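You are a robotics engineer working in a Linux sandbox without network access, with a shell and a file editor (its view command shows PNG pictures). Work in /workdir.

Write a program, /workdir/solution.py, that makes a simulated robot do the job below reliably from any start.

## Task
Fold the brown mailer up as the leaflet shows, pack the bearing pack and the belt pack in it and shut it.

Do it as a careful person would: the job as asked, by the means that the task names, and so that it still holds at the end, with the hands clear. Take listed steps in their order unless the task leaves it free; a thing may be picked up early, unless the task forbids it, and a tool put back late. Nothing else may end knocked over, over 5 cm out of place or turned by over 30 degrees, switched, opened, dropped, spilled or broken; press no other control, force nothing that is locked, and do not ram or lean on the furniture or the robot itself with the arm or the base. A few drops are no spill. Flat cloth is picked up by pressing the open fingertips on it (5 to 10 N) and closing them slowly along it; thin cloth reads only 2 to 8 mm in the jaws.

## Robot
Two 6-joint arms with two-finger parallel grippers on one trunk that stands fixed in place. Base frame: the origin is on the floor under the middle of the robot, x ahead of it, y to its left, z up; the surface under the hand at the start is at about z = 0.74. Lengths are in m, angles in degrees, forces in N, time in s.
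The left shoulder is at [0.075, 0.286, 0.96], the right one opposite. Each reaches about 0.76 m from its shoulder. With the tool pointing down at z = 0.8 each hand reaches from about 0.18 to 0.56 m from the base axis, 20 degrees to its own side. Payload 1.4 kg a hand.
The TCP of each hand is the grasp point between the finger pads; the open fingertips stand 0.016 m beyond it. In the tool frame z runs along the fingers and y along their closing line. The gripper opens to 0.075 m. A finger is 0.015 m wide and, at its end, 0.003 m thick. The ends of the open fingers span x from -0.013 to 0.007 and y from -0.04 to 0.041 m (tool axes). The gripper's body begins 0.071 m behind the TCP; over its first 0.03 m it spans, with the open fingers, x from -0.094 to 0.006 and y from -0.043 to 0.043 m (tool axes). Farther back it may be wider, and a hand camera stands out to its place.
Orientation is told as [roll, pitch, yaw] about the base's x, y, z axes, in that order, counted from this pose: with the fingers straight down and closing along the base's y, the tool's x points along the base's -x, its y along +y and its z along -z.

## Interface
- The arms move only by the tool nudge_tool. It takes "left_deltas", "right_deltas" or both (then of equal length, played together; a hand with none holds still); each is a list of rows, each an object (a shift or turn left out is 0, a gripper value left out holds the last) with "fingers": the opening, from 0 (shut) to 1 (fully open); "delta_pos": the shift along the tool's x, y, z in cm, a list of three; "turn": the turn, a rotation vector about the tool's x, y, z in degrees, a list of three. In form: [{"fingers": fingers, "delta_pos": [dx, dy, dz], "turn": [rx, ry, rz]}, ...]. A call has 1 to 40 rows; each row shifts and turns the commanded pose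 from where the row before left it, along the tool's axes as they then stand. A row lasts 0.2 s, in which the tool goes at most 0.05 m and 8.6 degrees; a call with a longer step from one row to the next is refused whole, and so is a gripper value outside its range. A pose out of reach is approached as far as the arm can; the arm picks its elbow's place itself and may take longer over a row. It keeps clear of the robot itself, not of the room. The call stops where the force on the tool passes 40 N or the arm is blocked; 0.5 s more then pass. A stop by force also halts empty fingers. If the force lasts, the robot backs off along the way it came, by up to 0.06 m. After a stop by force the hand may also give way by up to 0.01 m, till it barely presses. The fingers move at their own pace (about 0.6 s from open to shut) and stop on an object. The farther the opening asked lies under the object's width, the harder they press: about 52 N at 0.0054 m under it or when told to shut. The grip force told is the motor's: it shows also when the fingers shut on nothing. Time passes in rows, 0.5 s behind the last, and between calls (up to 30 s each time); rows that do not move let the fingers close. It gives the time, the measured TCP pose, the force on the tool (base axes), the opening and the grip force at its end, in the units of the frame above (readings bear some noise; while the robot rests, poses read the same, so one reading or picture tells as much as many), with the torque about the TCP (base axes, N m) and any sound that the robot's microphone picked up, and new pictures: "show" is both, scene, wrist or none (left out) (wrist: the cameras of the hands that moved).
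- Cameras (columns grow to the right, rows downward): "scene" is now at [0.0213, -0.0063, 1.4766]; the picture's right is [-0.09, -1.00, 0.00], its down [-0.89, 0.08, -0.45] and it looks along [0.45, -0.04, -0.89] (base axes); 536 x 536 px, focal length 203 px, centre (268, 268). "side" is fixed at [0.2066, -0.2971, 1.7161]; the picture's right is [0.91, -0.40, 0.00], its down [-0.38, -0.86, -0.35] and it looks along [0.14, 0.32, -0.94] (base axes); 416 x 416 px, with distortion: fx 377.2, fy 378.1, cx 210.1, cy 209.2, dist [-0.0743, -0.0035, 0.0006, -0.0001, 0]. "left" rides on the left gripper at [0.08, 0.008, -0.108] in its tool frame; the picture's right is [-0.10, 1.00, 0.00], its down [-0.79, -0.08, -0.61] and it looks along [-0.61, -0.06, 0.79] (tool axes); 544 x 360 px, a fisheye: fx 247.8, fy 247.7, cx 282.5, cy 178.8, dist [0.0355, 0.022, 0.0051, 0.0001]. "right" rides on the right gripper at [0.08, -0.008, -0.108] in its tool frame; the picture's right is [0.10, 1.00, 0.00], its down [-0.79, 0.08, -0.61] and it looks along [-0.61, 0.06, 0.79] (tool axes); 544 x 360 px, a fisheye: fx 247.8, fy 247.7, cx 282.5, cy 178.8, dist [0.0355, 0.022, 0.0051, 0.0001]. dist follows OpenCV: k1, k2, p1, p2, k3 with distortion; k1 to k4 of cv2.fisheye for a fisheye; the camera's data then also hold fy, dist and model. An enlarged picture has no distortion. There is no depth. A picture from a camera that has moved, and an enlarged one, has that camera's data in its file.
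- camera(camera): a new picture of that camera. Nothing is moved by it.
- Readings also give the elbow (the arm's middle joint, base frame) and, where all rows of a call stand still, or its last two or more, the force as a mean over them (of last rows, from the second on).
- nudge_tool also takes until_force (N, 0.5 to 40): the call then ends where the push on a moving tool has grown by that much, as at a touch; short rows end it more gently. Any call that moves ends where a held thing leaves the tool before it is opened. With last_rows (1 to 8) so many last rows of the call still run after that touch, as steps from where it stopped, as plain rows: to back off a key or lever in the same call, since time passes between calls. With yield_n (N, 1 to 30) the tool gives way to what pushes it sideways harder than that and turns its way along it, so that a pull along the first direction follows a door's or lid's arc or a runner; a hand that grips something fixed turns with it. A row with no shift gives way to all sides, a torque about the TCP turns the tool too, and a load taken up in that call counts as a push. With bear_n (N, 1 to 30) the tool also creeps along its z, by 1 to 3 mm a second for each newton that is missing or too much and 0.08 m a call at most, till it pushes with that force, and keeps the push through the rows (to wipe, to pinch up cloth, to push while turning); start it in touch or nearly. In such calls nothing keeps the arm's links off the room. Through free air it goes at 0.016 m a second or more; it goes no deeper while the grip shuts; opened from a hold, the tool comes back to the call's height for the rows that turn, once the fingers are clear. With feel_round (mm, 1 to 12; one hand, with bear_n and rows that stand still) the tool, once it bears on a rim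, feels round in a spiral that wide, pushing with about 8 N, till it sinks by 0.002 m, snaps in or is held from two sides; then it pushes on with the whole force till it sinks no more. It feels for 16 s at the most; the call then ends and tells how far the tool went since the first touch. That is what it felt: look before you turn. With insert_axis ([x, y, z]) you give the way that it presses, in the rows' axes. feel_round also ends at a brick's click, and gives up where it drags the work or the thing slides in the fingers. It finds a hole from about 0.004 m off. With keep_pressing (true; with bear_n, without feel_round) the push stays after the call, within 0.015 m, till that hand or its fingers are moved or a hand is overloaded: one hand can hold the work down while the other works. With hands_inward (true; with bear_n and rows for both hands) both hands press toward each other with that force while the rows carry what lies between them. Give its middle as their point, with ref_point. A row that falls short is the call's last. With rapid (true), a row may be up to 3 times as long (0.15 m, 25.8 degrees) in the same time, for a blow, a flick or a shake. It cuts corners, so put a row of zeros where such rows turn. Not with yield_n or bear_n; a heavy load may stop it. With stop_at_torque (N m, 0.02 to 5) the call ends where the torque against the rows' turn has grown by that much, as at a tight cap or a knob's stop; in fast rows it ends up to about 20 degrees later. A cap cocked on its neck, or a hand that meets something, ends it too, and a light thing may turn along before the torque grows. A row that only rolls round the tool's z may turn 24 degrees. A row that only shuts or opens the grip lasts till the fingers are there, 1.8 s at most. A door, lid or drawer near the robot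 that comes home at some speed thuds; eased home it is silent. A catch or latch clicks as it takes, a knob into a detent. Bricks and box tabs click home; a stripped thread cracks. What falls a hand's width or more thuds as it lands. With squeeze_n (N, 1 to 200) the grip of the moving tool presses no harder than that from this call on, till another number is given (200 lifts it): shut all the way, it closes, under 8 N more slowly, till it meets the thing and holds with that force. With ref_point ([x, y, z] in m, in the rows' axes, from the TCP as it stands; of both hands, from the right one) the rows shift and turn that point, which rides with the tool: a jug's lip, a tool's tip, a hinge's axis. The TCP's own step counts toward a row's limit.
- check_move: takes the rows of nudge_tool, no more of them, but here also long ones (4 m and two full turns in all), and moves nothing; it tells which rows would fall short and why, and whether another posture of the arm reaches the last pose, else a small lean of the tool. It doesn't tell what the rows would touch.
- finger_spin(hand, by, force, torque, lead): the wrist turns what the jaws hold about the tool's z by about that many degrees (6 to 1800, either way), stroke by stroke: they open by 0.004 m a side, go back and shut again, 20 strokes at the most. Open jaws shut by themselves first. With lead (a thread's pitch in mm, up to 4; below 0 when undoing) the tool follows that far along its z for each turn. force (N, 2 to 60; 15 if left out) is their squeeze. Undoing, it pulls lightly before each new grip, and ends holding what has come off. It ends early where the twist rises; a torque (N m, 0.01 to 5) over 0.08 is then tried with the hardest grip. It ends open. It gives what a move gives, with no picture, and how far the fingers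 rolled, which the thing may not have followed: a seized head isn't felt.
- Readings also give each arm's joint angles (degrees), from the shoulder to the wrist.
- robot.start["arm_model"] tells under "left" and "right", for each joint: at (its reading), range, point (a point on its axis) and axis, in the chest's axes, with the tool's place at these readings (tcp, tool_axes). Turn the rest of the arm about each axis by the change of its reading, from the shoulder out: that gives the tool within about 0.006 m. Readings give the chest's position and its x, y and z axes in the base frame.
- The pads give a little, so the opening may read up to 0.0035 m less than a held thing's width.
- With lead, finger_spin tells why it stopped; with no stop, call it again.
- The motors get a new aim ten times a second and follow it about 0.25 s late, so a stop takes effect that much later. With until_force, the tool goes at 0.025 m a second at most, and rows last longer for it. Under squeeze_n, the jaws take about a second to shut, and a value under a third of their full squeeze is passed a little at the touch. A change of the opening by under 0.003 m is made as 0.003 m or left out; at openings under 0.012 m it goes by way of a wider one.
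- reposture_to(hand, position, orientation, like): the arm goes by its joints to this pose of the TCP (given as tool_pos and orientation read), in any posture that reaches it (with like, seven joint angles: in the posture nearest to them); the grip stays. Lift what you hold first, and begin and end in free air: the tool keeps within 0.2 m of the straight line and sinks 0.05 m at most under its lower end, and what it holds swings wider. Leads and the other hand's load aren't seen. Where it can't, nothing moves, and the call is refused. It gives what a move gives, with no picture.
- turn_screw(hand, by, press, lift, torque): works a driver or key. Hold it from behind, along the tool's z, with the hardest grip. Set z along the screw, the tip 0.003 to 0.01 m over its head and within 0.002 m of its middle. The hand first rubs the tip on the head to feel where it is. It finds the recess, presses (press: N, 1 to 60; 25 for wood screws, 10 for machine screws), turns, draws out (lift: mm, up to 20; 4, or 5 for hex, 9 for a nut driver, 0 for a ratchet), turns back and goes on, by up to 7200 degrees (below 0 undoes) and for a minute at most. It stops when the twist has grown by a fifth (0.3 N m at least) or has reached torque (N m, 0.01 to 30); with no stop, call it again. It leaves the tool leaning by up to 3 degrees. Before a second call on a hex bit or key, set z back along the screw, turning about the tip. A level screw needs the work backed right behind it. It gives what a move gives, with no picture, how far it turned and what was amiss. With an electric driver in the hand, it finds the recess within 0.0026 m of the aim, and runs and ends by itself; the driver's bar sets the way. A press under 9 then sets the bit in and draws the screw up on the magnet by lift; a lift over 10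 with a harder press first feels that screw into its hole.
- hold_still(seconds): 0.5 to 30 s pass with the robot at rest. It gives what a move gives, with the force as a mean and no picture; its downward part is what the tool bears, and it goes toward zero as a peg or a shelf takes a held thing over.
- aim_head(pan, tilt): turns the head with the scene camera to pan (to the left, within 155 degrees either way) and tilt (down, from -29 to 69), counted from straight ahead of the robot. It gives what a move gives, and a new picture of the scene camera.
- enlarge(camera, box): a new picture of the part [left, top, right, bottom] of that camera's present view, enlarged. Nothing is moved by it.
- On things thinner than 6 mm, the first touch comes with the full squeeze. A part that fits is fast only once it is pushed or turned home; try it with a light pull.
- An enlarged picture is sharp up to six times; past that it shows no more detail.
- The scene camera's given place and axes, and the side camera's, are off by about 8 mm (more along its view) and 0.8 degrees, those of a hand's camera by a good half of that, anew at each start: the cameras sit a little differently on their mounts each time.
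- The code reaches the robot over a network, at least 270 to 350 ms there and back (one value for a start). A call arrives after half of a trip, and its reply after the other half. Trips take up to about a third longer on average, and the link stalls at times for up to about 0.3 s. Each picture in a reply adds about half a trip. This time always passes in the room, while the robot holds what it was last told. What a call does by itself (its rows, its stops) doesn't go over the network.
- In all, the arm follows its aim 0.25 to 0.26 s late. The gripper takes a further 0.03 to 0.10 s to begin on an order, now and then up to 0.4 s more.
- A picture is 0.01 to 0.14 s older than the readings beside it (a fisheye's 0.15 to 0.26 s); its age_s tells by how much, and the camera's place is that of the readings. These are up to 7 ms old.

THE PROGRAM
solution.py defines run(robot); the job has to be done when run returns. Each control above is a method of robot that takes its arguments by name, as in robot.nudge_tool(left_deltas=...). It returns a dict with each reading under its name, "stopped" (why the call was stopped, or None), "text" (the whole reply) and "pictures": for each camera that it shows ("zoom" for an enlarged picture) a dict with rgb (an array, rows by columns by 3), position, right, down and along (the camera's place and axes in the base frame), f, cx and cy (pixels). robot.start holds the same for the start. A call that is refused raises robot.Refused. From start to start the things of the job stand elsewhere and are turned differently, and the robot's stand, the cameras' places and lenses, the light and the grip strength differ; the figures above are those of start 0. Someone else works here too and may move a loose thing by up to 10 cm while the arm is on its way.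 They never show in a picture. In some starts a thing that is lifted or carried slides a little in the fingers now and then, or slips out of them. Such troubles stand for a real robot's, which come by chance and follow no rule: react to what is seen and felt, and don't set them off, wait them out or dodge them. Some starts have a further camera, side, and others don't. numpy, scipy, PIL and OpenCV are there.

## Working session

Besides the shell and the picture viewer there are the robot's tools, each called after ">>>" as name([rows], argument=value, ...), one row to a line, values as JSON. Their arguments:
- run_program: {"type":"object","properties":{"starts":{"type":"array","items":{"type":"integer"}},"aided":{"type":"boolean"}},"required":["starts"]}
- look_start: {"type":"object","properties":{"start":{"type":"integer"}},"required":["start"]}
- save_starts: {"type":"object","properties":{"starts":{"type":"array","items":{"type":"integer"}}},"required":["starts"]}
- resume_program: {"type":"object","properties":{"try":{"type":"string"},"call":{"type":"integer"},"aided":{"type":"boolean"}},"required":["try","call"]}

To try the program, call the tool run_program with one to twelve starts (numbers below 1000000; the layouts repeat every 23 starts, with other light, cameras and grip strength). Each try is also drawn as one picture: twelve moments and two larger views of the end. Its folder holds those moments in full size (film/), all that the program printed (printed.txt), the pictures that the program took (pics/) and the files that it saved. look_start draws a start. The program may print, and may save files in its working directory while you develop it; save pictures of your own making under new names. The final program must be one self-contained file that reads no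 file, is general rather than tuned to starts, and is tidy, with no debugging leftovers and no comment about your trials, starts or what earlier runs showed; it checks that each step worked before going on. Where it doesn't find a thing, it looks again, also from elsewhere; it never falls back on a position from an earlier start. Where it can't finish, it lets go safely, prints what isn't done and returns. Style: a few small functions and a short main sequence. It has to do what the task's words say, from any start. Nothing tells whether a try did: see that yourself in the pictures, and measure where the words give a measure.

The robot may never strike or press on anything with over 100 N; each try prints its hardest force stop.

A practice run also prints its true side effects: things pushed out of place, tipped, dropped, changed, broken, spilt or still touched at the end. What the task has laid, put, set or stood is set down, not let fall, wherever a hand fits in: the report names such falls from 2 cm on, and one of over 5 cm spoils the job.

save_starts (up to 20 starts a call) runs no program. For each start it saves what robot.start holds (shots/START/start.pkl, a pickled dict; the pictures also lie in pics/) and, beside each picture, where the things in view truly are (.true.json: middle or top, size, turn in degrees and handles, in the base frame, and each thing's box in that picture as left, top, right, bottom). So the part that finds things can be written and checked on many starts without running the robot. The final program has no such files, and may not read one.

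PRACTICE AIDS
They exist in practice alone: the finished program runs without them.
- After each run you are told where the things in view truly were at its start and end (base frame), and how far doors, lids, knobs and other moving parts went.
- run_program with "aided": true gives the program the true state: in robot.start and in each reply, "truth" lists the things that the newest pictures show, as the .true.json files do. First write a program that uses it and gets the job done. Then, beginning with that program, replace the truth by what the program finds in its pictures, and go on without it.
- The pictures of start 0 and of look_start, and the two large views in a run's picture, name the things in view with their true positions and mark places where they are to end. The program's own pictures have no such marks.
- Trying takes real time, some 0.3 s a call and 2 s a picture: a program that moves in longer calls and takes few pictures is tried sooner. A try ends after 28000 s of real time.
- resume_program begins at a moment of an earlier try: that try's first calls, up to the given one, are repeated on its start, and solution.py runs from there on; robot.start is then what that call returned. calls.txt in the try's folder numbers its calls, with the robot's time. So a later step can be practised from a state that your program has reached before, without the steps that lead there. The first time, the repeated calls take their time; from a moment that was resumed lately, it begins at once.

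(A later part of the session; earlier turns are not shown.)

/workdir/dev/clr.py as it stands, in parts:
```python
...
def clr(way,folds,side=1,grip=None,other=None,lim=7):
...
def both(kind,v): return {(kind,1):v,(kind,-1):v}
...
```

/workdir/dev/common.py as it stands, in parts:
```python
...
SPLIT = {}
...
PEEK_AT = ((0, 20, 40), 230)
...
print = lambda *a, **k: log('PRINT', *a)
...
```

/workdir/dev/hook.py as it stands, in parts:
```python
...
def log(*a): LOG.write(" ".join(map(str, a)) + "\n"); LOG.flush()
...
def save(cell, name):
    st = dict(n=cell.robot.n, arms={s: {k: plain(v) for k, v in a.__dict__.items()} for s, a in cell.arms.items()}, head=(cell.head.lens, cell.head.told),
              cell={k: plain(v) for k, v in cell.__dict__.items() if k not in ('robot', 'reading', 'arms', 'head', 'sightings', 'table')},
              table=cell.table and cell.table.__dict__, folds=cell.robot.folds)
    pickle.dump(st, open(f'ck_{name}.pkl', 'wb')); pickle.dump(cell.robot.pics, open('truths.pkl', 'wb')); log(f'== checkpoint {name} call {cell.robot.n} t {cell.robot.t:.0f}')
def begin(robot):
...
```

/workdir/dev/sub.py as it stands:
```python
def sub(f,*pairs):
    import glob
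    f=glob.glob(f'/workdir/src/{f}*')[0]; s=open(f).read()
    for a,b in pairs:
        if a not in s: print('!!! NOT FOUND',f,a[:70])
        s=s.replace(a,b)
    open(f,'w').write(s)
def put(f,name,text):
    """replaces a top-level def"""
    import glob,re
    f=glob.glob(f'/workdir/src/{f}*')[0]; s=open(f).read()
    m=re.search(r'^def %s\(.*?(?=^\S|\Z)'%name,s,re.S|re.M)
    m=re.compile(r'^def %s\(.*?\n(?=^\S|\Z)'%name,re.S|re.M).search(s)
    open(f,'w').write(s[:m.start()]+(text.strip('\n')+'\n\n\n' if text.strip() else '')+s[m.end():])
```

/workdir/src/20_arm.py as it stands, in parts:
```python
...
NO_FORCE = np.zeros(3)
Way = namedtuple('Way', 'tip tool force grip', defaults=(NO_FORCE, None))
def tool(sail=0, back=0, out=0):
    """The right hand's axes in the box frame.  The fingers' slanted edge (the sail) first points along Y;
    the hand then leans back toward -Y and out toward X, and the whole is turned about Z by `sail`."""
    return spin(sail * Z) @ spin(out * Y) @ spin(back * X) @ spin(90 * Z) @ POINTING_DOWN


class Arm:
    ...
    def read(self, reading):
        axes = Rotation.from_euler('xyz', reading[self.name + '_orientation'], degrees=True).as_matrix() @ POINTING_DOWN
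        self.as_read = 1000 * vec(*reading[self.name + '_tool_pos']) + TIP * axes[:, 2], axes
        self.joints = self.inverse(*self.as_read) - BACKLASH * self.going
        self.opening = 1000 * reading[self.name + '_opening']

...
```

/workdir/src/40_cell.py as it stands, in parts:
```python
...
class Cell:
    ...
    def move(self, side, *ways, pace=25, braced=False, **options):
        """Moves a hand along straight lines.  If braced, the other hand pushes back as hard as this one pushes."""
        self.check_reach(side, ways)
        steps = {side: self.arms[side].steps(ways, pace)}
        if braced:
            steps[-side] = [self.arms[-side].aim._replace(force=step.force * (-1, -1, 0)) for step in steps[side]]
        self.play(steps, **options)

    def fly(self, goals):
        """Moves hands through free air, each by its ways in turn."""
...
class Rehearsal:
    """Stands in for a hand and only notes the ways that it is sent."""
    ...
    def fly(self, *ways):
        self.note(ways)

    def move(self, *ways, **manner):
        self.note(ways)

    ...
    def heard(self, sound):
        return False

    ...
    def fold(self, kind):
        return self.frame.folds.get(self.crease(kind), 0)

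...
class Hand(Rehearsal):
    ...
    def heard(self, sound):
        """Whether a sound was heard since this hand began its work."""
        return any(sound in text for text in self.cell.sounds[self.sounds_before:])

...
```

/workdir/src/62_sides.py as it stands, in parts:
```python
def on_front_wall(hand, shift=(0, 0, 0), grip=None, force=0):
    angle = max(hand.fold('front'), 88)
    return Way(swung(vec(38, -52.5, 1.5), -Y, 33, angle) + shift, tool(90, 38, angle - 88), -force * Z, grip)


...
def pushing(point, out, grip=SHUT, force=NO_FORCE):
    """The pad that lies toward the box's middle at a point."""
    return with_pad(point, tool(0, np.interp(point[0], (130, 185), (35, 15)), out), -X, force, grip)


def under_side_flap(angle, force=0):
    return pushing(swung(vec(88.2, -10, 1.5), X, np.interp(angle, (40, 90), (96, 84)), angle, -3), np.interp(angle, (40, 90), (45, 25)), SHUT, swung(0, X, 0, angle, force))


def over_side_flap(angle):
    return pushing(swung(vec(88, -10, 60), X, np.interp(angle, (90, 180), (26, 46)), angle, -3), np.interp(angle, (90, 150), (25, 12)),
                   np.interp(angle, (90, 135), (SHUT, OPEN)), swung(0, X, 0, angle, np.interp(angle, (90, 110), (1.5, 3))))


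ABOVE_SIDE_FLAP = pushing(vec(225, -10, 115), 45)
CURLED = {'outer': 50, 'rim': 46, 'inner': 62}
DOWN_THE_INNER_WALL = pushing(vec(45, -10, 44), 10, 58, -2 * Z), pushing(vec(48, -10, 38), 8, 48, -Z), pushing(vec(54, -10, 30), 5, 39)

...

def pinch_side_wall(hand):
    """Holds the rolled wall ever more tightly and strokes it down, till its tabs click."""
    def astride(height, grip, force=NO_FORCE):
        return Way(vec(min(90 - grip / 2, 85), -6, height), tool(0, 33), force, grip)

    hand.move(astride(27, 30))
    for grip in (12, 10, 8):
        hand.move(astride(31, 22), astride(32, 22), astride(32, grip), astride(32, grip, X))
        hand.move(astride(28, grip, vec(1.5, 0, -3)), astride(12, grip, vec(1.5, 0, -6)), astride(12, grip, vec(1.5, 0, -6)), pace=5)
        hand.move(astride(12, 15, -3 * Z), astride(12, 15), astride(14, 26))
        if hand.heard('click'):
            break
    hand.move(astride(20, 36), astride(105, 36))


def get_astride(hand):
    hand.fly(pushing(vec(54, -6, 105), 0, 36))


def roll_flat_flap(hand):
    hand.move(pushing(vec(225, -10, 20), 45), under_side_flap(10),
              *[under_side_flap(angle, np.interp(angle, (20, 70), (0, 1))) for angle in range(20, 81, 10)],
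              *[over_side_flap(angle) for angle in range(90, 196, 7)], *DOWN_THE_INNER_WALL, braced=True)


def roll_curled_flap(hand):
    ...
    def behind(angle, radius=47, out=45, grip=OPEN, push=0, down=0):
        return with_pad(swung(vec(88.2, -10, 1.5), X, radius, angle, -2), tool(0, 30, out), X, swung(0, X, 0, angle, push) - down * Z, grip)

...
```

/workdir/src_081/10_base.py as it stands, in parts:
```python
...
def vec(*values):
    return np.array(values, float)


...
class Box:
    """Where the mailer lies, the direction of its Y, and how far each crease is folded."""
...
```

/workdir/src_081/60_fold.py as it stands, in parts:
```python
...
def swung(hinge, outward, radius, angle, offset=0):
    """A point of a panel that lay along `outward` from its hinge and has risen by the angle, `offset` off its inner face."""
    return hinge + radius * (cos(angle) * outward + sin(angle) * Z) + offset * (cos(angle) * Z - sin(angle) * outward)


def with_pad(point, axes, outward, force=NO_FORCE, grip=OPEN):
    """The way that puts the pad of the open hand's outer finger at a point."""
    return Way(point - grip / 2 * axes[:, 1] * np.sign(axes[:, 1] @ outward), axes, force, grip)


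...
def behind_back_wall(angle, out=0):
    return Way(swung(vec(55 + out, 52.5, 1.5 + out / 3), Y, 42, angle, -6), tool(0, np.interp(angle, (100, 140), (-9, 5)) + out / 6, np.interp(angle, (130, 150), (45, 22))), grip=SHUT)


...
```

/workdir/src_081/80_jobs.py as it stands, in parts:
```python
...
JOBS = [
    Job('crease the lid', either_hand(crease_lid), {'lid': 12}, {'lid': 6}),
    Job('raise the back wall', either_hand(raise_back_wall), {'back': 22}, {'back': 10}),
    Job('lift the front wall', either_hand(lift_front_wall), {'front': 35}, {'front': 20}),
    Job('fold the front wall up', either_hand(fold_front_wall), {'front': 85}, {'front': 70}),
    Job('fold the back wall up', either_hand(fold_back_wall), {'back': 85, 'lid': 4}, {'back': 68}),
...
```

```bash
cd /workdir && cat > /tmp/e.py <<'EOF'
exec(open('/workdir/dev/sub.py').read())
sub('62',
 ("return pushing(swung(vec(88.2, -10, 1.5), X, np.interp(angle, (40, 90), (96, 84))","return pushing(swung(vec(88.2, -18, 1.5), X, np.interp(angle, (40, 90), (96, 84))"),
 ("return pushing(swung(vec(88, -10, 60)","return pushing(swung(vec(88, -18, 60)"),
 ("ABOVE_SIDE_FLAP = pushing(vec(225, -10, 115), 45)","ABOVE_SIDE_FLAP = pushing(vec(225, -18, 115), 45)"),
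 ("pushing(vec(45, -10, 44), 10, 58, -2 * Z), pushing(vec(48, -10, 38), 8, 48, -Z), pushing(vec(54, -10, 30), 5, 39)","pushing(vec(45, -17, 44), 10, 58, -2 * Z), pushing(vec(48, -15, 38), 8, 48, -Z), pushing(vec(54, -13, 30), 5, 39)"),
 ("hand.move(pushing(vec(225, -10, 20), 45), under_side_flap(10),","hand.move(pushing(vec(225, -18, 20), 45), under_side_flap(10),"),
 ("hand.fly(pushing(vec(54, -6, 105), 0, 36))","hand.fly(pushing(vec(54, -22, 100), 0, 36))"),
 ("with_pad(swung(vec(88.2, -10, 1.5), X, radius, angle, -2), tool(0, 30, out)","with_pad(swung(vec(88.2, -8 - radius / 5, 1.5), X, radius, angle, -2), tool(0, 35, out)"))
put('62','pinch_side_wall','''def pinch_side_wall(hand):
    """Holds the rolled wall ever more tightly and strokes it down, till its tabs click.  The hand has just room between the front wall and the lid."""
    def astride(height, grip, force=NO_FORCE):
        return Way(vec(min(90 - grip / 2, 85), np.interp(height, (20, 36, 70), (-7, -12, -22)), height), tool(0, 35), force, grip)

    hand.move(astride(29, 30))
    for grip, force in ((12, 4), (10, 6), (8, 8)):
        hand.move(astride(35, 22), astride(36, 22), astride(36, grip), astride(36, grip, X))
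        hand.move(astride(33, grip, vec(1.5, 0, -3)), astride(22, grip, vec(1.5, 0, -force)), astride(22, grip, vec(1.5, 0, -force)), pace=5)
        hand.move(astride(22, 15, -3 * Z), astride(22, 15), astride(22, 26))
        if hand.heard('click'):
            break
    hand.move(astride(30, 36), astride(70, 36), astride(100, 36))
''')
EOF
python3 /tmp/e.py; cat /tmp/ld.py | head -20; cat > /tmp/c1.py <<'EOF'
exec(open('/workdir/dev/clr.py').read())
def ways(f):
    h=Rehearsal(1,Box((0,0,0),90,{'outer':50,('outer',1):50})); f(h); return h.ways
for lid in (15,):
  F={'back':87,'lid':lid,'front':90,**both('back ear',88),**both('front ear',88),('outer',1):90,('rim',1):80,('inner',1):100}
  for f in (roll_flat_flap,roll_curled_flap,pinch_side_wall):
    print(f.__name__)
    W=ways(f)
    for w in (W[::2] if f is not pinch_side_wall else W[:8]+W[-3:]):
      print('  ',w.tip.round(),', '.join(p for p in clr(w,F,lim=12).split(', ') if any(k in p for k in('lid','wing','tuck','-front ','-back '))))
h=Rehearsal(-1,Box((0,0,0),90,{'front':80})); hw=on_front_wall(h,grip=3)
for back in (100,105,110,115,120):
  for lid in range(16,-40,-2):
    c=', '.join(p for p in clr(hw,{'back':back,'lid':lid,'front':88},side=-1,lim=0.5).split(', ') if any(k in p for k in('lid','wing','tuck','back')))
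    if not c: break
    last=c
  print(back,'lid free at',lid,last if lid<16 else '', '|', clr(behind_back_wall(back),{'back':back,'lid':lid,'front':88},lim=8))
EOF
python3 /tmp/c1.py
```

```text
import os,pickle,time,glob,json,sys; os.chdir('/tmp')
for f in sorted(glob.glob('/workdir/src/*.py')): exec(compile(open(f).read(),f,'exec'))
np.set_printoptions(precision=1,suppress=True,linewidth=200)
def loadviews(f):
    out=[]
    for lens,eye,axes,r,b,l in pickle.load(open(f,'rb')):
        v=View.__new__(View); v.lens,v.eye,v.axes=lens,eye,axes; v.red,v.blue,v.light=(x.astype('float32') for x in (r,b,l)); out.append(v)
    return out
roll_flat_flap
   [225. -18.  20.] 
   [179. -18.  32.] 
   [164. -18.  61.] 
   [136. -18.  79.] 
   [106. -18.  86.] 
   [ 93. -18.  85.] 
   [ 96. -18.  84.] 
   [ 99. -18.  81.] 
   [ 98. -18.  77.] sail-tuck 4
   [ 90. -18.  73.] sail-tuck 6
   [ 83. -18.  65.] sail-tuck 7
   [ 79. -18.  54.] sail-tuck 9
   [ 79. -18.  43.] sail-tuck 12
   [ 72. -15.  35.] finger-front 11, sail-lid 12
roll_curled_flap
   [141. -26.  71.] 
   [ 99. -17.  57.] 
   [ 89. -17.  66.] 
   [ 77. -17.  72.] 
   [ 64. -17.  75.] 
   [ 76. -17.  58.] 
   [ 74. -15.  40.] sail-lid 10, sail-tuck 10, sail-wingR 11
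pinch_side_wall
   [ 75. -10.  29.] finger-front 10, sail-front 10, sail-lid 9, sail-wingR 9
   [ 79. -12.  35.] sail-lid 9, sail-wingR 9
   [ 79. -12.  36.] sail-lid 10, sail-wingR 10
   [ 84. -12.  36.] sail-lid 10, sail-wingR 10
   [ 84. -12.  36.] sail-lid 10, sail-wingR 10
   [ 84. -11.  33.] finger-front 12, sail-lid 9, sail-wingR 9
   [84. -8. 22.] finger-front 11, sail-front 8, sail-lid 8, sail-wingR 8
   [84. -8. 22.] finger-front 11, sail-front 8, sail-lid 8, sail-wingR 8
   [ 72. -10.  30.] finger-front 11, sail-front 11, sail-lid 9, sail-wingR 9
   [ 72. -22.  70.] 
   [ 72. -22. 100.] sail-tuck 6
100 lid free at 6 base-tuck -0 | tip-back -1, finger-back 2, tip-lid 6, finger-lid 5, finger-wingR 7
105 lid free at 0 base-tuck -1 | tip-back -1, finger-back 3, tip-lid 6, finger-lid 5, finger-wingR 7
110 lid free at -8 base-tuck -1 | tip-back -1, finger-back 3, tip-lid 6, finger-lid 6, finger-wingR 7
115 lid free at -16 base-tuck 0 | tip-back -1, finger-back 4, tip-lid 6, finger-lid 6, finger-wingR 7
120 lid free at -22 base-tuck -1 | tip-back -1, finger-back 4, tip-lid 7, finger-lid 6, finger-wingR 7
```

```bash
cd /workdir && cat > dev/a.py <<'EOF'
SPLIT['roll_flat_flap'] = 14; PEEK_AT = ((60, 0, 40), 130)
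def run(robot):
    cell = begin(robot)
    try: log(fold(cell, JOBS[8:])); save(cell, 'j8')
    except Failed as e: log('FAILED', e)
EOF
python3 dev/mk.py dev/a.py 081_start4 j7 | tail -3; cat src/30_vision.py
```

```text
resume 081_start4 call 217
dry run: worst margin 5 ('right', array([85., -8., 22.])) lowest body [37, 'right', array([183., -18.,  15.])]
# ---------------------------------------------------------------- pictures

class View:
    """A picture with its camera.  `red` and `blue` are log colour ratios, counted from the table's green."""

    def __init__(self, picture, arm=None):
        self.lens = {key: picture.get(key) for key in ('f', 'fy', 'cx', 'cy', 'dist', 'model')}
        self.told = 1000 * vec(*picture['position']), np.c_[picture['right'], picture['down'], picture['along']]
        self.arm, self.joints, self.hand = arm, arm and arm.joints, arm and arm.as_read
        self.eye, self.axes = self.told
        logs = np.log(cv2.GaussianBlur(picture['rgb'].astype('float32'), (0, 0), 0.7) + 4)
        self.light, red, blue = logs[..., 1], logs[..., 0] - logs[..., 1], logs[..., 2] - logs[..., 1]
        green = (self.light > 3.7) & (red < 0.08) & (red > -0.3) & (blue < -0.08) & (blue > -0.5)
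        table = [np.median(part[green]) for part in (red, blue, self.light)] if green.sum() > 500 else (-0.1, -0.3, 4.8)
        self.red, self.blue, self.table_light = red - table[0], blue - table[1], table[2]

    def correct(self, errors):
        """Sets the camera's true place, from its arm's errors or from its own shift and turn."""
        eye, axes = self.told
        if self.arm:
            (told_tip, told_tool), (tip, true_tool) = self.hand, self.arm.pose(self.joints, errors)
            eye = tip + true_tool @ ((eye - told_tip) @ told_tool + errors[4])
            self.eye, self.axes = eye, true_tool @ spin(errors[5]) @ told_tool.T @ axes
        else:
            self.eye, self.axes = eye + errors[0], spin(errors[1]) @ axes
        return self

    def project(self, points):
        x, y, z = np.moveaxis((points - self.eye) @ self.axes, -1, 0)
        lens = self.lens
        if lens['model'] == 'fisheye':
            radius = np.hypot(x, y) + 1e-9
            angle = np.arctan2(radius, z)
            scale = angle * np.polyval([*lens['dist'][::-1], 1], angle ** 2) / radius
        else:
            scale = 1 / np.maximum(z, 1)
        return np.stack([lens['cx'] + lens['f'] * x * scale, lens['cy'] + (lens['fy'] or lens['f']) * y * scale], -1)

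    def sample(self, pixels, *channels):
        where = [pixels[..., 1] - 0.5, pixels[..., 0] - 0.5]
        return [map_coordinates(getattr(self, name), where, order=1, cval=np.nan) for name in channels or ('red', 'blue', 'light')]


def is_table(red, blue, light):
    return (abs(red) < 0.1) & (abs(blue) < 0.12) & (light > 3.3)


def is_card(red, blue, light):
    return (red > 0.29) & (red < 0.62) & (blue < -0.06) & (blue > -0.42) & (light > 3.2)


CELL = 3
GRID = np.stack(np.meshgrid(np.arange(-100, 900, CELL), np.arange(-900, 800, CELL), indexing='ij'), -1)


def from_above(view, height):
    """The view's colours on a level grid."""
    return view.sample(view.project(np.dstack([GRID, np.full(GRID.shape[:2], height)])))


def search_mailer(view, box, turn=180):
    """The place and heading at which the mailer, folded like `box`, fits the picture best, and the share of it that does."""
    height, middle = box.origin[2] + CARD, box.point(MIDDLE)
    colours = from_above(view, height)
    evidence = is_card(*colours).astype('float32') - is_table(*colours)
    half, best = 100, (0, box)
    for heading in box.heading + np.arange(-turn, turn, 4):
        turned = Box(middle - spin((heading - 90) * Z) @ MIDDLE, heading, box.folds)
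        shape = np.zeros((2 * half + 1, 2 * half + 1), 'float32')
        for name, (axes, origin) in turned.frames().items():
            rays = origin + PANELS[name].outline @ axes[:, :2].T - view.eye
            corners = (view.eye + rays * (height - view.eye[2]) / rays[:, 2:] - middle) / CELL + half
            cv2.fillPoly(shape, [np.round(corners[:, 1::-1]).astype('int32')], 1)
        scores = cv2.filter2D(evidence, -1, 2 * shape - cv2.dilate(shape, np.ones((11, 11))), borderType=cv2.BORDER_CONSTANT)
        spot = np.unravel_index(scores.argmax(), scores.shape)
        if scores[spot] / shape.sum() > best[0]:
            best = scores[spot] / shape.sum(), turned.changed((*GRID[spot] - middle[:2], 0))
    return best


Pack = namedtuple('Pack', 'length width berth is_its_colour')
PACK_HEIGHT = 17
PACKS = {'belt pack': Pack(70, 48, 27, lambda red, blue, light: (blue > 0.4) & (red < 0.05)),
         'bearing pack': Pack(64, 38, -30, lambda red, blue, light: (red > 0.64) & (blue < -0.3))}


def pack_outlines(view, pack, level):
    """Outlines on a level of what has a pack's colour: by itself, and with the pale label and glare next to it."""
    red, blue, light = from_above(view, level)
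    own = pack.is_its_colour(red, blue, light).astype('uint8')
    pale = (blue + 0.3 * red > 0.1) & (light > view.table_light - 0.45) & (cv2.dilate(own, np.ones((23, 23))) > 0)
    masks = [cv2.morphologyEx(mask, cv2.MORPH_CLOSE, np.ones((size, size))) for mask, size in ((own, 11), (own | pale, 3))]
    return [[cv2.convexHull(GRID[c[:, 0, 1], c[:, 0, 0]].astype('float32'))
             for c in cv2.findContours(mask, cv2.RETR_EXTERNAL, cv2.CHAIN_APPROX_NONE)[0] if len(c) > 30] for mask in masks]


def sight_pack(views, pack, height):
    """The frame of what is most like a pack on the table, X along its length.  Its footprint is what its outline
    covers both at its foot and at its top."""
    best, least = None, 22
    ring = np.array([(x * (pack.length / 2 + 25), y * (pack.width / 2 + 25), 0) for x in (-1, -0.5, 0, 0.5, 1) for y in (-1, 1)])
    for view in views:
        for feet, tops in zip(pack_outlines(view, pack, height), pack_outlines(view, pack, height + PACK_HEIGHT)):
            for area, common in (cv2.intersectConvexConvex(foot, top) for foot in feet for top in tops):
                if area > 0.6 * pack.length * pack.width:
                    centre, size, angle = cv2.minAreaRect(common)
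                    frame = Box((*centre, height), angle + 90 * (size[0] > size[1]))
                    misfit = (abs(max(size) + 2 - pack.length) + abs(min(size) + 2 - pack.width) + 25 * (1 - area / np.prod(size))
                              + np.linalg.norm(frame.origin - view.eye) / view.lens['f'] * 3)
                    if misfit < least and is_table(*view.sample(view.project(frame.point(ring)))).mean() > 0.25:
                        best, least = frame, misfit
    return best


Match = namedtuple('Match', 'index face normal pixel')


def edge_points(box, match):
    points, _, faces = box.edges()
    return points[match.index] + faces[match.index] * match.face[:, None]


def match_outline(view, box, reach, is_beyond):
    """Pairs points of the box's silhouette with the steps from card to what lies beyond, within `reach` pixels of them."""
    points, outward, faces = box.edges()
    pixels = view.project(points)
    along = unit(view.project(points + np.cross(outward, faces)) - pixels)
    normal = along[:, ::-1] * (1, -1)
    normal *= np.sign(((view.project(points + outward) - pixels) * normal).sum(1, keepdims=True))
    face = CARD / 2 * np.sign(((view.project(points + faces) - pixels) * normal).sum(1))
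    points = points + faces * face[:, None]
    index = np.flatnonzero(np.isinf(box.first_hit(view.eye, points + 3 * outward)) & np.isinf(box.first_hit(view.eye, points + 7 * outward)))
    pixels, normal, offsets = view.project(points[index]), normal[index], np.arange(-reach - 3, reach + 3.1, 0.5)
    colours = view.sample(pixels[:, None] + normal[:, None] * offsets[:, None])
    red = np.nan_to_num(colours[0])
    step = np.where(is_card(*colours)[:, :-12] & is_beyond(*colours)[:, 12:], red[:, 4:-8] - red[:, 8:-4], 0)
    near = abs(offsets[6:-6] - offsets[6:-6][(step - 0.002 * abs(offsets[6:-6])).argmax(1), None]) < 2.1
    weight = np.maximum(step * near, 0) ** 2
    found = weight.max(1) > 0.08 ** 2
    offset = (weight @ offsets[6:-6])[found] / weight.sum(1)[found] + 0.35
    return Match(index[found], face[index][found], normal[found], pixels[found] + normal[found] * offset[:, None])


def misfit(view, points, match):
    return ((view.project(points) - match.pixel) * match.normal).sum(1)


def sight_blank(view, box):
    """Finds the flat blank's outline in a view whose camera is known only roughly: its points and their pixels."""
    probe, nudge = copy.copy(view), np.zeros(6)

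    def residuals(nudge):
        probe.eye, probe.axes = view.eye + nudge[:3], spin(nudge[3:]) @ view.axes
        return np.r_[misfit(probe, points, match), nudge / (15, 15, 15, 4, 4, 4)]

    for reach in (40, 25, 12, 6, 3, 3):
        match = match_outline(probe, box, reach, is_table)
        points = edge_points(box, match)
        nudge = least_squares(residuals, nudge, loss='cauchy', f_scale=max(0.7, reach / 5)).x
        errors = residuals(nudge)[:-6]
    good = abs(errors) < 1.5
    if good.sum() < 70 or good.mean() < 0.8:
        return None
    keep = np.flatnonzero(good)[::max(1, good.sum() // 90)]
    return box.local(points[keep]), Match(*(part[keep] for part in match))


class Likeness:
    """Scores how well a mailer explains a picture: by the card that it covers, and by the dark lines of its cut edges."""

    def __init__(self, view):
        self.view = view
        lines = cv2.morphologyEx(view.light, cv2.MORPH_BLACKHAT, np.ones((7, 7)))
        self.card = cv2.morphologyEx(((view.red > 0.31) & (view.light > 2.9)).astype('uint8'), cv2.MORPH_CLOSE, np.ones((5, 5))) > 0
        self.table = is_table(view.red, view.blue, view.light) & ~self.card
        self.worth = (1.3 * self.card - 0.7 * self.table - 0.3).astype('float32')
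        self.lines = cv2.GaussianBlur(np.clip(4 * lines - 0.5, 0, 1) * self.card, (0, 0), 2)

    def cover(self, box):
        mask = np.zeros(self.card.shape, 'uint8')
        for name, (axes, origin) in box.frames().items():
            corners = np.round(8 * self.view.project(origin + PANELS[name].outline @ axes[:, :2].T) - 4).astype('int32')
            cv2.fillPoly(mask, [corners], 1, shift=3)
        return mask

    def score(self, box):
        points, outward, _ = (part[IS_CUT] for part in box.edges())
        facing = np.clip(2 * dot(outward, unit(self.view.eye - points)), 0, 1) * (box.first_hit(self.view.eye, points + outward) > 1)
        column, row = np.clip(self.view.project(points), 0, vec(*self.card.shape[::-1]) - 1).astype(int).T
        return cv2.sumElems(self.worth * self.cover(box))[0] + 40 * facing @ self.lines[row, column]

    def flaw(self, box):
        """The share of the mailer's area that is seen to be table, or by which the card is seen to reach beyond it."""
        cover, margin = self.cover(box), np.ones((9, 9))
        blobs = cv2.connectedComponents(self.card.astype('uint8'))[1]
        beyond = np.isin(blobs, blobs[self.card & (cover > 0)]) & (cv2.dilate(cover, margin, iterations=4) > cv2.dilate(cover, margin))
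        beyond &= cv2.dilate(self.table.astype('uint8'), margin, iterations=2) > 0
        return ((self.table & (cv2.erode(cover, margin) > 0)).sum() + beyond.sum()) / max(1, cover.sum())


def fit_mailer(view, box, worked, alone):
    """Fits the mailer's place and its folds to a picture; the creases just worked on may have any angle,
    and the others may have given a little, unless the first are to be fitted alone.  Returns None where the picture belies the fit."""
    def moved(change):
        return box.changed(change[:3], {name: box.folds.get(name, 0) + turn for name, turn in zip(creases, change[3:])})

    def merit(guess):
        return likeness.score(guess) - sum(abs(guess.folds[name] - expected.get(name, 0)) * (1.5 if name in worked else 5) for name in creases)

    likeness, expected = Likeness(view), box.folds
    creases = [name for name in PANELS if (name in worked or name in expected and not alone) and not box.is_settled(name)]
    doubts = [15] * 3 + [1.5 if name == 'front' or 'ear' in name[0] else 15 for name in creases]
    for reaches, stride in (((25, 12), 5), ((8, 4), 3), ((3,), 1.5)):
        for reach in reaches:
            match = match_outline(view, box, reach, lambda red, blue, light: red < 0.25)
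            box = moved(least_squares(lambda change: np.r_[misfit(view, edge_points(moved(change), match), match), change / doubts],
                                      np.zeros(len(doubts)), loss='cauchy', f_scale=max(0.7, reach / 5), max_nfev=6).x)
        for name in creases:
            angles = [box.folds[name] + stride * step for step in range(-3, 4)]
            if stride > 4:
                angles += list(range(-50, 125, 5) if name in worked else expected[name] + np.arange(-30, 21, 5))
            box = max((box.changed(folds={name: angle}) for angle in angles), key=merit)
    return box if likeness.flaw(box) < 0.03 and likeness.card[likeness.cover(box) > 0].mean() > 0.35 else None


ARM_DOUBT = vec([1, 1.5, 1.5], [2.5, 2.5, 2.5], [5, 5, 5], [1, 1, 1], [4, 4, 4], [0.5, 0.5, 0.5])
HEAD_DOUBT = vec([10, 10, 15], [0.9, 0.9, 0.9])


def adjust(sightings, arms, head_errors, table):
    """Fits the arms' and cameras' errors, the table's height and the blank's places to all sightings.
    Each sighting is (box, view, points of the blank, match).  Returns the head's errors and the last box."""
    boxes = list({id(box): box for box, *_ in sightings}.values())
    doubts = np.vstack([HEAD_DOUBT, ARM_DOUBT, ARM_DOUBT, [[60, 60, 20]] * len(boxes)])

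    def unpack(values):
        rows = values[1:].reshape(-1, 3) * doubts
        placed = {id(box): Box((*box.origin[:2] + shift[:2], table + 5 * values[0]), box.heading + shift[2])
                  for box, shift in zip(boxes, rows[14:])}
        return {None: rows[:2], arms[RIGHT]: rows[2:8], arms[LEFT]: rows[8:14]}, placed

    def residuals(values):
        errors, placed = unpack(values)
        return np.concatenate([values] + [
            (0.3 if view.arm else 0.6) * misfit(view.correct(errors[view.arm]), placed[id(box)].point(points), match)
            for box, view, points, match in sightings])

    known = np.vstack([head_errors, arms[RIGHT].errors, arms[LEFT].errors, np.zeros((len(boxes), 3))])
    errors, placed = unpack(least_squares(residuals, np.r_[0, (known / doubts).ravel()], max_nfev=8).x)
    for arm in arms.values():
        arm.errors = errors[arm]
    return errors[None], placed[id(boxes[-1])]
```

>>> resume_program(try="081_start4", call=217, aided=true)

```text
start 4: the program ran to its end; ended at 726 s after 32 calls; force stops 0; side effects: spares box front is still touched; picture: runs/088_start4/film.png
truly, at the start (base frame, m): brown mailer middle [0.427, -0.028, 0.741], turned -148.0 degrees; bearing pack middle [0.457, 0.254, 0.748], turned 90.0 degrees; brown mailer inside top [0.43, -0.032, 0.743], turned -148.0 degrees; belt pack middle [0.4, -0.311, 0.748], turned -91.0 degrees; silicone sock middle [0.273, 0.498, 0.75], turned -90.0 degrees; brown mailer right back ear middle [0.379, -0.154, 0.741], turned to 0.0 degrees (shut 90.0, open 0.0); brown mailer right lid wing middle [0.431, -0.218, 0.741], turned to 0.0 degrees (shut 90.0, open 0.0); brown mailer right inner wall middle [0.274, -0.125, 0.741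], turned to 0.0 degrees (shut 90.0, open 0.0); brown mailer right wall top middle [0.301, -0.108, 0.741], turned to 0.0 degrees (shut 90.0, open 0.0); brown mailer right outer wall middle [0.328, -0.091, 0.741], turned to -0.0 degrees (shut 90.0, open 0.0); brown mailer back wall middle [0.471, -0.097, 0.741], turned to -0.0 degrees (shut 90.0, open 0.0); brown mailer lid middle [0.514, -0.165, 0.741], turned to -0.0 degrees (shut 90.0, open 0.0); scrap tray middle [0.513, 0.368, 0.751], turned -90.0 degrees; brown mailer right front ear middle [0.293, -0.018, 0.741], turned to -0.0 degrees (shut 90.0, open 0.0); brown mailer tuck flap middle [0.554, -0.229, 0.741], turned to -0.0 degrees (shut 90.0, open 0.0); brown mailer front wall middle [0.384, 0.04, 0.741], turned to 0.0 degrees (shut 90.0, open 0.0)
truly, at the end (base frame, m): brown mailer middle [0.374, 0.047, 0.742], turned -86.0 degrees; bearing pack middle [0.327, 0.409, 0.748], turned -123.0 degrees; brown mailer inside top [0.378, 0.047, 0.743], turned -86.0 degrees; belt pack middle [0.281, -0.362, 0.748], turned -86.0 degrees; brown mailer left front ear middle [0.338, 0.132, 0.769], turned to 82.9 degrees (shut 90.0, open 0.0); brown mailer front wall middle [0.322, 0.043, 0.77], turned to 90.5 degrees (shut 90.0, open 0.0); brown mailer left back ear middle [0.396, 0.138, 0.769], turned to 77.9 degrees (shut 90.0, open 0.0); brown mailer left outer wall middle [0.365, 0.164, 0.742], turned to 0.6 degrees (shut 90.0, open 0.0); brown mailer left lid wing middle [0.403, 0.147, 0.849], turned to -0.0 degrees (shut 90.0, open 0.0); brown mailer left wall top middle [0.362, 0.196, 0.742], turned to -0.0 degrees (shut 90.0, open 0.0); brown mailer back wall middle [0.426, 0.051, 0.771], turned to 91.2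 degrees (shut 90.0, open 0.0); brown mailer lid middle [0.41, 0.049, 0.848], turned to 15.4 degrees (shut 90.0, open 0.0); brown mailer left inner wall middle [0.36, 0.228, 0.743], turned to 0.0 degrees (shut 90.0, open 0.0); brown mailer right front ear middle [0.351, -0.04, 0.769], turned to 89.5 degrees (shut 90.0, open 0.0); brown mailer right inner wall middle [0.38, -0.034, 0.773], turned to 104.1 degrees (shut 90.0, open 0.0); brown mailer right lid wing middle [0.418, -0.048, 0.849], turned to -0.0 degrees (shut 90.0, open 0.0)
truly, parts that move: brown mailer right back ear turns from 90 (shut) to 0 (open) degrees: 0 at the start, 0 to 90.3 on the way, 89.4 at the end; brown mailer right lid wing turns from 90 (shut) to 0 (open) degrees: 0 at the start, 0 to 0 on the way, -0 at the end; brown mailer right inner wall turns from 90 (shut) to 0 (open) degrees: 0 at the start, 0 to 109.4 on the way, 104.1 at the end; brown mailer right wall top turns from 90 (shut) to 0 (open) degrees: 0 at the start, 0 to 79.6 on the way, 75 at the end; brown mailer right outer wall turns from 90 (shut) to 0 (open) degrees: -0 at the start, -0 to 90.5 on the way, 89.7 at the end; brown mailer back wall turns from 90 (shut) to 0 (open) degrees: -0 at the start, -0 to 91.3 on the way, 91.2 at the end; brown mailer lid turns from 90 (shut) to 0 (open) degrees: -0 at the start, -0 to 15.7 on the way, 15.4 at the end; brown mailer right front ear turns from 90 (shut) to 0 (open) degrees: -0 at the start, -0 to 90.2 on the way, 89.5 at the end
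```

```bash
cd /workdir && tail -n +11 $(ls -d runs/* | tail -1)/log.txt; cat src/70_packs.py
```

```text
  [225] TRUE [0.378, 0.051, 0.742] 5.0 tilt 0 back=87
  seen [369.8  50.3 744.7] 5.4 outerR=26 rimR=-1 innerR=-2
226 681s r aim [ 98. -18.  82.] err [-9.6 -1.4  4. ] F [ 6. -5.  3.] o 46.6 
226 681s l aim [-39. -49.  34.] err [-3.6 -2.6 -1.5] F [-4. -3.  0.] o 2.5 g 56
  [227] TRUE [0.379, 0.051, 0.742] 6.0 tilt 0 back=81 backER=90 frontER=90 innerR=14 outerR=90 rimR=22
228 686s r aim [ 73. -13.  28.] err [-3.7 -2.8  1.7] F [ 5. -5.  4.] o 38.9 
228 686s l aim [-39. -49.  34.] err [-4.8 -1.8 -2. ] F [-0. -0. -0.] o 2.5 g 56
  [229] TRUE [0.379, 0.05, 0.742] 6.0 tilt 0 back=82 innerR=62 rimR=76
230 687s r aim [ 75. -10.  29.] err [-1.5 -4.5 -0.7] F [ 5. -6.  2.] o 29.0 
231 690s r aim [ 84. -12.  36.] err [ 0.9 -1.6 -3.5] F [-6.  3. -3.] o 11.9 
232 692s r aim [84. -8. 22.] err [ 0.7 -9.4 -5.7] F [-2. -1.  8.] o 12.0 
233 693s r aim [77. -8. 22.] err [ 1.8 -0.8 -0.7] F [ 7. -3.  2.] o 26.0 
234 695s r aim [ 85. -12.  36.] err [ 3.5 -2.8 -5.8] F [-5.  5. -3.] o 10.4 
235 698s r aim [85. -8. 22.] err [  2.7 -10.9  -9.8] F [-3.  1. 10.] o 9.7 
236 699s r aim [77. -8. 22.] err [ 1.6 -1.6 -1. ] F [ 6. -4.  2.] o 25.8 
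237 701s r aim [ 85. -12.  36.] err [ 5.9 -3.1 -7.4] F [-7.  5. -4.] o 9.2 g 10
238 703s r aim [85. -8. 22.] err [  2.8 -11.   -3.9] F [-0. -3. 16.] o 9.2 g 10
239 705s r aim [77. -8. 22.] err [ 1.2 -4.2 -2.6] F [ 5. -2.  2.] o 26.3 
240 707s r aim [ 72. -22. 100.] err [ 2.6 -1.4 -2.7] F [ 1.  1. -3.] o 36.3 
241 710s r aim [225. -18. 115.] err [ 1.8 -3.5 -4.2] F [ 2.  4. -2.] o 0.0 
  [242] TRUE [0.373, 0.046, 0.742] 4.0 tilt 0 back=82 innerR=104
  seen [366.   45.  744.7] 4.2 lid=16 back=83 outerR=94 rimR=46 innerR=61
243 713s r aim [165.  84.  66.] err [-1.8 -0.6 -2.3] F [ 0. -8.  1.] o 0.0 
244 720s r aim [225. -18. 115.] err [-2.4 -1.1 -1.3] F [-0.  6. -2.] o 0.0 
  [245] TRUE [0.373, 0.047, 0.742] 4.0 tilt 0 back=91
  [246] TRUE [0.374, 0.047, 0.742] 4.0 tilt 0 back=91
  [247] TRUE back=91
  [248] TRUE back=91
  [249] TRUE back=91
FAILED the mailer is not where, or not folded as, it should be
# ---------------------------------------------------------------- the packs
# A pack is gripped across its width, with the hand leaning along its length.

LEANS, PACKING_LEAN = (0, 18, 33, 40), 33


def over_pack(lean, height, grip=None):
    return Way(vec(0, 0, height), tool(90, lean), grip=grip)


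def reach_down(lean):
    return lambda hand, helper=None: hand.move(over_pack(lean, 70, OPEN), over_pack(lean, 8))


def grasp_comfort(cell, side, lean, frames):
    """The hand's comfort over some places of a pack.  It is less where the hand leans toward the mailer."""
    camera = flat(frames.origin + side * (100 + 1.5 * lean) * frames.axes[..., 0])
    apart = abs(camera - flat(cell.box.origin)) if cell.box.folds.get('back', 0) > 45 else np.inf
    return np.minimum(comfort(cell, Method(reach_down(lean), side), frames), np.maximum((apart - 150) / 3, ENOUGH - 1))


def grasp_frame(cell, name, side, lean):
    """The pack's frame, turned end for end if that suits the hand better, and the hand's comfort there."""
    frames = [cell.packs[name].changed((0, 0, turn)) for turn in (0, 180)]
    comforts = grasp_comfort(cell, side, lean, stacked(frames))
    return frames[comforts.argmax()], comforts.max()


def find_packs(cell, views, names):
    """Notes where those of the named packs lie that the views show.  Tells whether they showed all."""
    found = {name: sight_pack(views, PACKS[name], cell.box.origin[2]) for name in names}
    for name in filter(found.get, names):
        cell.packs[name] = found[name]
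        cell.table.clear(flat(found[name].origin), 70)
    return all(found.values())


def look_for_pack(cell, name):
    """Looks where a pack lay last, then from the parked hands, then all over the table."""
    def views():
        if name in cell.packs:
            yield cell.look(cell.packs[name].origin, 200)
        yield from map(cell.look_from_hand, SIDES)
        yield from (cell.look(vec(420, y, cell.box.origin[2]), 300) for y in (0, -350, 350))
        for side in SIDES:
            for x, y in ((330, 420), (430, 300), (330, 150)):
                cell.fly({side: [Way(vec(x, -y * side, 980), POINTING_DOWN, grip=OPEN)]})
                yield cell.look_from_hand(side)
            cell.park(side)

    if not any(find_packs(cell, [view], [name]) for view in views()):
        raise Failed(f'the {name} was not found')
    cell.park(*SIDES)


def check_hold(hand, name):
    if abs(hand.arm.opening - PACKS[name].width) > 7:
        raise Failed(f'the {name} is not in the hand')


def pick_up(cell, name, side, lean):
    """Goes over the pack till the hand's camera shows it right below, and lifts it."""
    for _ in range(4):
        hand = Hand(cell, side, grasp_frame(cell, name, side, lean)[0])
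        hand.fly(over_pack(lean, 70, OPEN))
        if not find_packs(cell, [cell.look_from_hand(side)], [name]):
            raise Failed(f'the {name} is not where it was')
        if np.linalg.norm(cell.packs[name].origin - hand.frame.origin) < 25:
            break
    hand = Hand(cell, side, grasp_frame(cell, name, side, lean)[0])
    hand.move(over_pack(lean, 35), over_pack(lean, 20), over_pack(lean, 3), over_pack(lean, 3), pace=12)
    hand.move(over_pack(lean, 3, SHUT), over_pack(lean, 3))
    check_hold(hand, name)
    hand.move(over_pack(lean, 38))


def set_down(hand, name, lean, height):
    """Carries the held pack over the origin of the hand's frame, at a height, and lowers it there."""
    hand.move(over_pack(lean, height), pace=35)
    check_hold(hand, name)
    hand.move(over_pack(lean, 15), over_pack(lean, 2), over_pack(lean, 2), pace=12)
    hand.move(over_pack(lean, 2, PACKS[name].width + 12), over_pack(lean, 2))
    hand.move(over_pack(lean, max(height, 70)))
    hand.park()
    hand.cell.packs[name] = hand.frame


def put_aside(cell, name, route, least=-1000):
    """Moves a pack to a free spot as far as need be from the mailer's route, and turns it handily for packing."""
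    places = flat(GRID[::5, ::5]).ravel()
    others = [abs(places - flat(pack.origin)) - 50 for other, pack in cell.packs.items() if other != name]
    places = places[(np.min([cell.table.room(places), *others], 0) > 50) & (cell.table.depth(places) > 45)]
    places, turns = (part.ravel() for part in np.meshgrid(places, np.exp(1j * np.radians([-70, -35, 0, 35, 70]))))
    worth = np.minimum(abs(places[:, None] - route).min(1), 335) - 0.1 * abs(places - flat(cell.packs[name].origin))
    plans = []
    for side in SIDES:
        frames = frames_at(cell, places, side * turns * (flat(cell.arms[side].shoulder) - places))
        for_packing = grasp_comfort(cell, side, PACKING_LEAN, frames)
        for lean in LEANS:
            ease = np.minimum(np.minimum(for_packing, grasp_comfort(cell, side, lean, frames)), grasp_frame(cell, name, side, lean)[1])
            scores = np.where(ease > ENOUGH + 1, worth + 4 * np.minimum(ease, 10) - lean / 2, -np.inf)
            plans.append((scores.max(), side, lean, frame_of(frames, scores.argmax())))
    score, side, lean, spot = max(plans, key=lambda plan: plan[0])
    if score > least:
        pick_up(cell, name, side, lean)
        hand = Hand(cell, side, spot)
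        hand.fly(over_pack(lean, 38))
        set_down(hand, name, lean, 38)


def make_room(cell, jobs):
    """Puts aside the packs that lie where the flat blank has to go."""
    trial, route = copy.copy(cell), [centre_and_turn(cell.box)[0]]
    trial.packs = {}
    while jobs:
        goal, count = best_place(trial, jobs)
        route.append(centre_and_turn(goal)[0])
        trial.box, jobs = goal.changed(folds={name: fold for job in jobs[:count] for name, fold in job.folds.items()}), jobs[count:]
    for name, pack in list(cell.packs.items()):
        apart = abs(flat(pack.origin) - np.array(route)).min()
        if apart < 295:
            put_aside(cell, name, np.array(route), apart + 20)


def reach_berths(hand, helper):
    hand.move(*[Way(vec(x, 0, height), tool(0, PACKING_LEAN), grip=60) for x in (-30, 30) for height in (5, 85)])


def is_packed(cell, name):
    """Whether a pack's colour is seen inside the mailer."""
    view, pack = cell.look(cell.box.origin, 150), PACKS[name]
    points = cell.box.point([(x, y, CARD + PACK_HEIGHT) for x in range(-76, 77, 2) for y in range(-48, 49, 2)])
    return 4 * pack.is_its_colour(*view.sample(view.project(points))).sum() > 0.15 * pack.length * pack.width


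def stow(cell, jobs):
    """Fetches a pack and lays it in the mailer, carrying it low and round the lid.  Tells whether it lies there."""
    name = jobs[0].name
    if not is_packed(cell, name):
        look_for_pack(cell, name)
        if max(grasp_frame(cell, name, side, PACKING_LEAN)[1] for side in SIDES) < ENOUGH:
            put_aside(cell, name, flat(cell.box.origin[None]))
        side = max(SIDES, key=lambda side: grasp_frame(cell, name, side, PACKING_LEAN)[1])
        bring_within_reach(cell, [jobs[0]._replace(methods=[Method(reach_berths, side)]), *jobs[1:]])
        pick_up(cell, name, side, PACKING_LEAN)
        x, y, _ = cell.box.local(cell.packs[name].origin)
        round_lid = ([(np.sign(x) * 250, 60, 38)] if y > 60 else []) + [(np.sign(x) * 190, -10, 38)]
        ways = [placed(cell.box, side, Way(vec(*point) * (side, 1, 1), tool(0, PACKING_LEAN))) for point in round_lid]
        cell.fly({side: [way for way in ways if cell.arms[side].margin(way) > 2] or [cell.parking(side)]})
        cell.track()
        cell.move(side, cell.arms[side].aim._replace(tip=cell.arms[side].aim.tip * (1, 1, 0) + (cell.box.origin[2] + 85) * Z))
        set_down(Hand(cell, side, Box(cell.box.point((PACKS[name].berth, 0, CARD)), cell.box.heading - 90 * side)), name, PACKING_LEAN, 82)
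        cell.track()
        if not is_packed(cell, name):
            return False
    cell.packs.pop(name, None)
    return True
```

```bash
cd /workdir && grep -nE "ready|pick|share|PRINT|belt|bearing|checkpoint (j|room|cal)" runs/081_start6/log.txt | cut -c1-220; python3 - <<'EOF'
import pickle
P=pickle.load(open('/workdir/runs/081_start6/truths.pkl','rb'))
last=None
for n,f,now,th in P:
    c=[(k,th[k]['centre'][:2],th[k]['yaw']) for k in ('belt pack','bearing pack') if k in th]
    if c!=last: print(n,c)
    last=c
EOF
ls dev
```

```text
14:  ready [ 445.1 -145.2  739. ] -7 edge 274 inward -0 end -479 {'belt pack': (array([ 488., -410.]), 135), 'bearing pack': (array([408., 298.]), 90)} sightings 11
15:== checkpoint cal call 27 t 51
19:  pick bearing pack -1 0 [408.5 298.5]
21:== checkpoint room call 38 t 80
41:== checkpoint j0 call 70 t 172
46:== checkpoint j1 call 79 t 206
51:PRINT lift the front wall: the result is not as it should be
56:== checkpoint j2 call 101 t 283
61:== checkpoint j3 call 111 t 320
70:== checkpoint j4 call 128 t 382
77:== checkpoint j5 call 145 t 444
84:== checkpoint j6 call 162 t 506
91:== checkpoint j7 call 175 t 542
99:== checkpoint j8 call 198 t 604
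106:== checkpoint j9 call 211 t 639
115:== checkpoint j10 call 229 t 686
117:  belt pack share 0.00
125:-- belt pack reach_berths -1 20
126:  pick belt pack -1 33 [ 488.  -412.5]
127:PRINT belt pack: the left hand cannot reach its work
131:  belt pack share 0.00
133:-- belt pack reach_berths -1 20
134:  pick belt pack -1 33 [ 492.8 -406.2]
135:PRINT belt pack: the left hand cannot reach its work
139:  belt pack share 0.00
143:  pick belt pack 1 0 [ 467. -393.]
146:-- belt pack reach_berths 1 20
147:  pick belt pack 1 33 [ 470. -375.]
154:  belt pack share 0.38
155:== checkpoint j11 call 281 t 763
157:  bearing pack share 0.03
161:-- bearing pack reach_berths -1 20
162:  pick bearing pack -1 33 [348.8 374.8]
169:  bearing pack share 0.64
170:== checkpoint j12 call 301 t 796
177:PRINT fold the tuck flap: the result is not as it should be
184:PRINT fold the tuck flap: the result is not as it should be
191:PRINT fold the tuck flap: the result is not as it should be
202:== checkpoint j13 call 376 t 1048
209:== checkpoint j14 call 404 t 1156
217:PRINT shut the lid: the result is not as it should be
222:PRINT shut the lid: the left hand cannot reach its work
229:PRINT shut the lid: the left hand cannot reach its work
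236:PRINT shut the lid: the left hand cannot reach its work
3 [('belt pack', [0.5, -0.41], 45.0), ('bearing pack', [0.413, 0.298], -4.0)]
43 [('belt pack', [0.5, -0.41], 45.0), ('bearing pack', [0.356, 0.376], 12.0)]
268 [('belt pack', [0.482, -0.376], -10.0), ('bearing pack', [0.356, 0.376], 12.0)]
273 [('belt pack', [0.392, -0.176], 2.0), ('bearing pack', [0.356, 0.376], 12.0)]
280 [('belt pack', [0.4, -0.012], 2.0), ('bearing pack', [0.356, 0.376], 12.0)]
293 [('belt pack', [0.4, -0.012], 2.0), ('bearing pack', [0.375, 0.208], 3.0)]
300 [('belt pack', [0.401, -0.013], 1.0), ('bearing pack', [0.401, 0.043], 3.0)]
305 [('belt pack', [0.401, -0.013], 0.0), ('bearing pack', [0.401, 0.043], 2.0)]
318 [('belt pack', [0.4, -0.012], 0.0), ('bearing pack', [0.401, 0.044], 2.0)]
322 [('belt pack', [0.399, -0.013], 0.0), ('bearing pack', [0.4, 0.044], 2.0)]
335 [('belt pack', [0.399, -0.011], 0.0), ('bearing pack', [0.4, 0.045], 2.0)]
339 [('belt pack', [0.397, -0.011], -1.0), ('bearing pack', [0.398, 0.045], 2.0)]
352 [('belt pack', [0.398, -0.01], -1.0), ('bearing pack', [0.399, 0.046], 2.0)]
359 [('belt pack', [0.446, 0.031], -2.0), ('bearing pack', [0.449, 0.087], 0.0)]
363 [('belt pack', [0.444, 0.03], -2.0), ('bearing pack', [0.446, 0.086], 0.0)]
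376 [('belt pack', [0.443, 0.032], -2.0), ('bearing pack', [0.446, 0.088], 0.0)]
380 [('belt pack', [0.437, 0.028], -2.0), ('bearing pack', [0.439, 0.084], 0.0)]
404 [('belt pack', [0.444, 0.024], -1.0), ('bearing pack', [0.445, 0.081], 1.0)]
407 [('belt pack', [0.441, 0.025], -2.0), ('bearing pack', [0.444, 0.081], 0.0)]
416 [('belt pack', [0.44, 0.026], -3.0), ('bearing pack', [0.444, 0.082], -1.0)]
420 [('belt pack', [0.436, 0.026], -5.0), ('bearing pack', [0.44, 0.083], -2.0)]
424 [('belt pack', [0.433, 0.026], -6.0), ('bearing pack', [0.438, 0.083], -3.0)]
427 [('belt pack', [0.429, 0.027], -8.0), ('bearing pack', [0.436, 0.083], -5.0)]
431 [('belt pack', [0.426, 0.026], -9.0), ('bearing pack', [0.434, 0.082], -6.0)]
434 [('belt pack', [0.424, 0.027], -10.0), ('bearing pack', [0.433, 0.083], -7.0)]
438 [('belt pack', [0.419, 0.026], -12.0), ('bearing pack', [0.43, 0.082], -10.0)]
a.py
clr.py
common.py
e1.py
e2.py
e3.py
e4.py
f.py
hook.py
kin.py
l.sh
ld.py
ld2.py
lib0.py
lib1.py
mk.py
model.py
pk.py
probe.py
sheet.py
sub.py
vis.py
win.py
x.py
```

```bash
cd /workdir && cat dev/pk.py | cut -c1-260; cat dev/ld2.py | cut -c1-220; ls shots | tr '\n' ' '; ls /tmp/*.pkl /tmp/*.py 2>/dev/null | tr '\n' ' '
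```

```text
exec(open('/workdir/dev/ld2.py').read())
tot=hit=0
for f in sorted(glob.glob('/workdir/shots/*/pics/*.png')):
    if 'side' in f or not os.path.exists(f[:-4]+'.true.json'): continue
    t=json.load(open(f[:-4]+'.true.json')); t={e['name']:e for e in (t['things'] if isinstance(t,dict) else t)}
    v=View(loadpic(f)); out=[]
    for n,pk in PACKS.items():
        b=sight_pack([v],pk,740); e=t.get(n); tot+=bool(e); hit+=bool(e and b)
        if b and not e: out.append(f'FALSE? {n} {b.origin.round()}')
        if b and e:
            d=np.linalg.norm(b.origin[:2]-1000*vec(*e['centre'][:2])); da=(b.heading-90-e['yaw']+90)%180-90
            if d>35 or abs(da)>8: out.append(f'{n} d={d:.0f} da={da:.0f}')

    if out: print(f.split('shots/')[1],out)
print(hit,tot)
exec(open('/tmp/ld.py').read())
from PIL import Image
def unplain(o): return Way(*o[1]) if o[0] == 'Way' else Box(*o[1:]) if o[0] == 'Box' else {k: unplain(v) for k, v in o[1].items()} if o[0] == 'dict' else o[1]
def loadcell(run,ck):
    st=pickle.load(open(glob.glob(f'/workdir/runs/{run}*')[-1]+f'/ck_{ck}.pkl','rb')); cell=Cell.__new__(Cell); cell.arms={s:Arm(s) for s in SIDES}
    for s in SIDES: cell.arms[s].__dict__.update({k: unplain(v) for k, v in st['arms'][s].items()})
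    cell.__dict__.update({k: unplain(v) for k, v in st['cell'].items()})
    if st['table']: cell.table = Table.__new__(Table); cell.table.__dict__.update(st['table'])
    return cell
def loadpic(f):
    j=json.load(open(f[:-4]+'.json')); j['rgb']=np.array(Image.open(f).convert('RGB')); return j
0 1 10 11 12 13 14 15 16 17 18 19 2 20 21 22 3 4 5 6 7 8 9 /tmp/T21.pkl /tmp/c.py /tmp/c1.py /tmp/c2.py /tmp/c3.py /tmp/col.py /tmp/e.py /tmp/fit.py /tmp/g.py /tmp/geo.py /tmp/k.py /tmp/l.py /tmp/ld.py /tmp/pnp.pkl /tmp/q.py /tmp/reach.py /tmp/s1.py /tmp/s2.py /tmp/t.py /tmp/t1.py /tmp/t2.py /tmp/t3.py /tmp/t4.py /tmp/t5.py /tmp/t6.py /tmp/t7.py /tmp/tabs.py /tmp/top.py /tmp/trunk.pkl 
```

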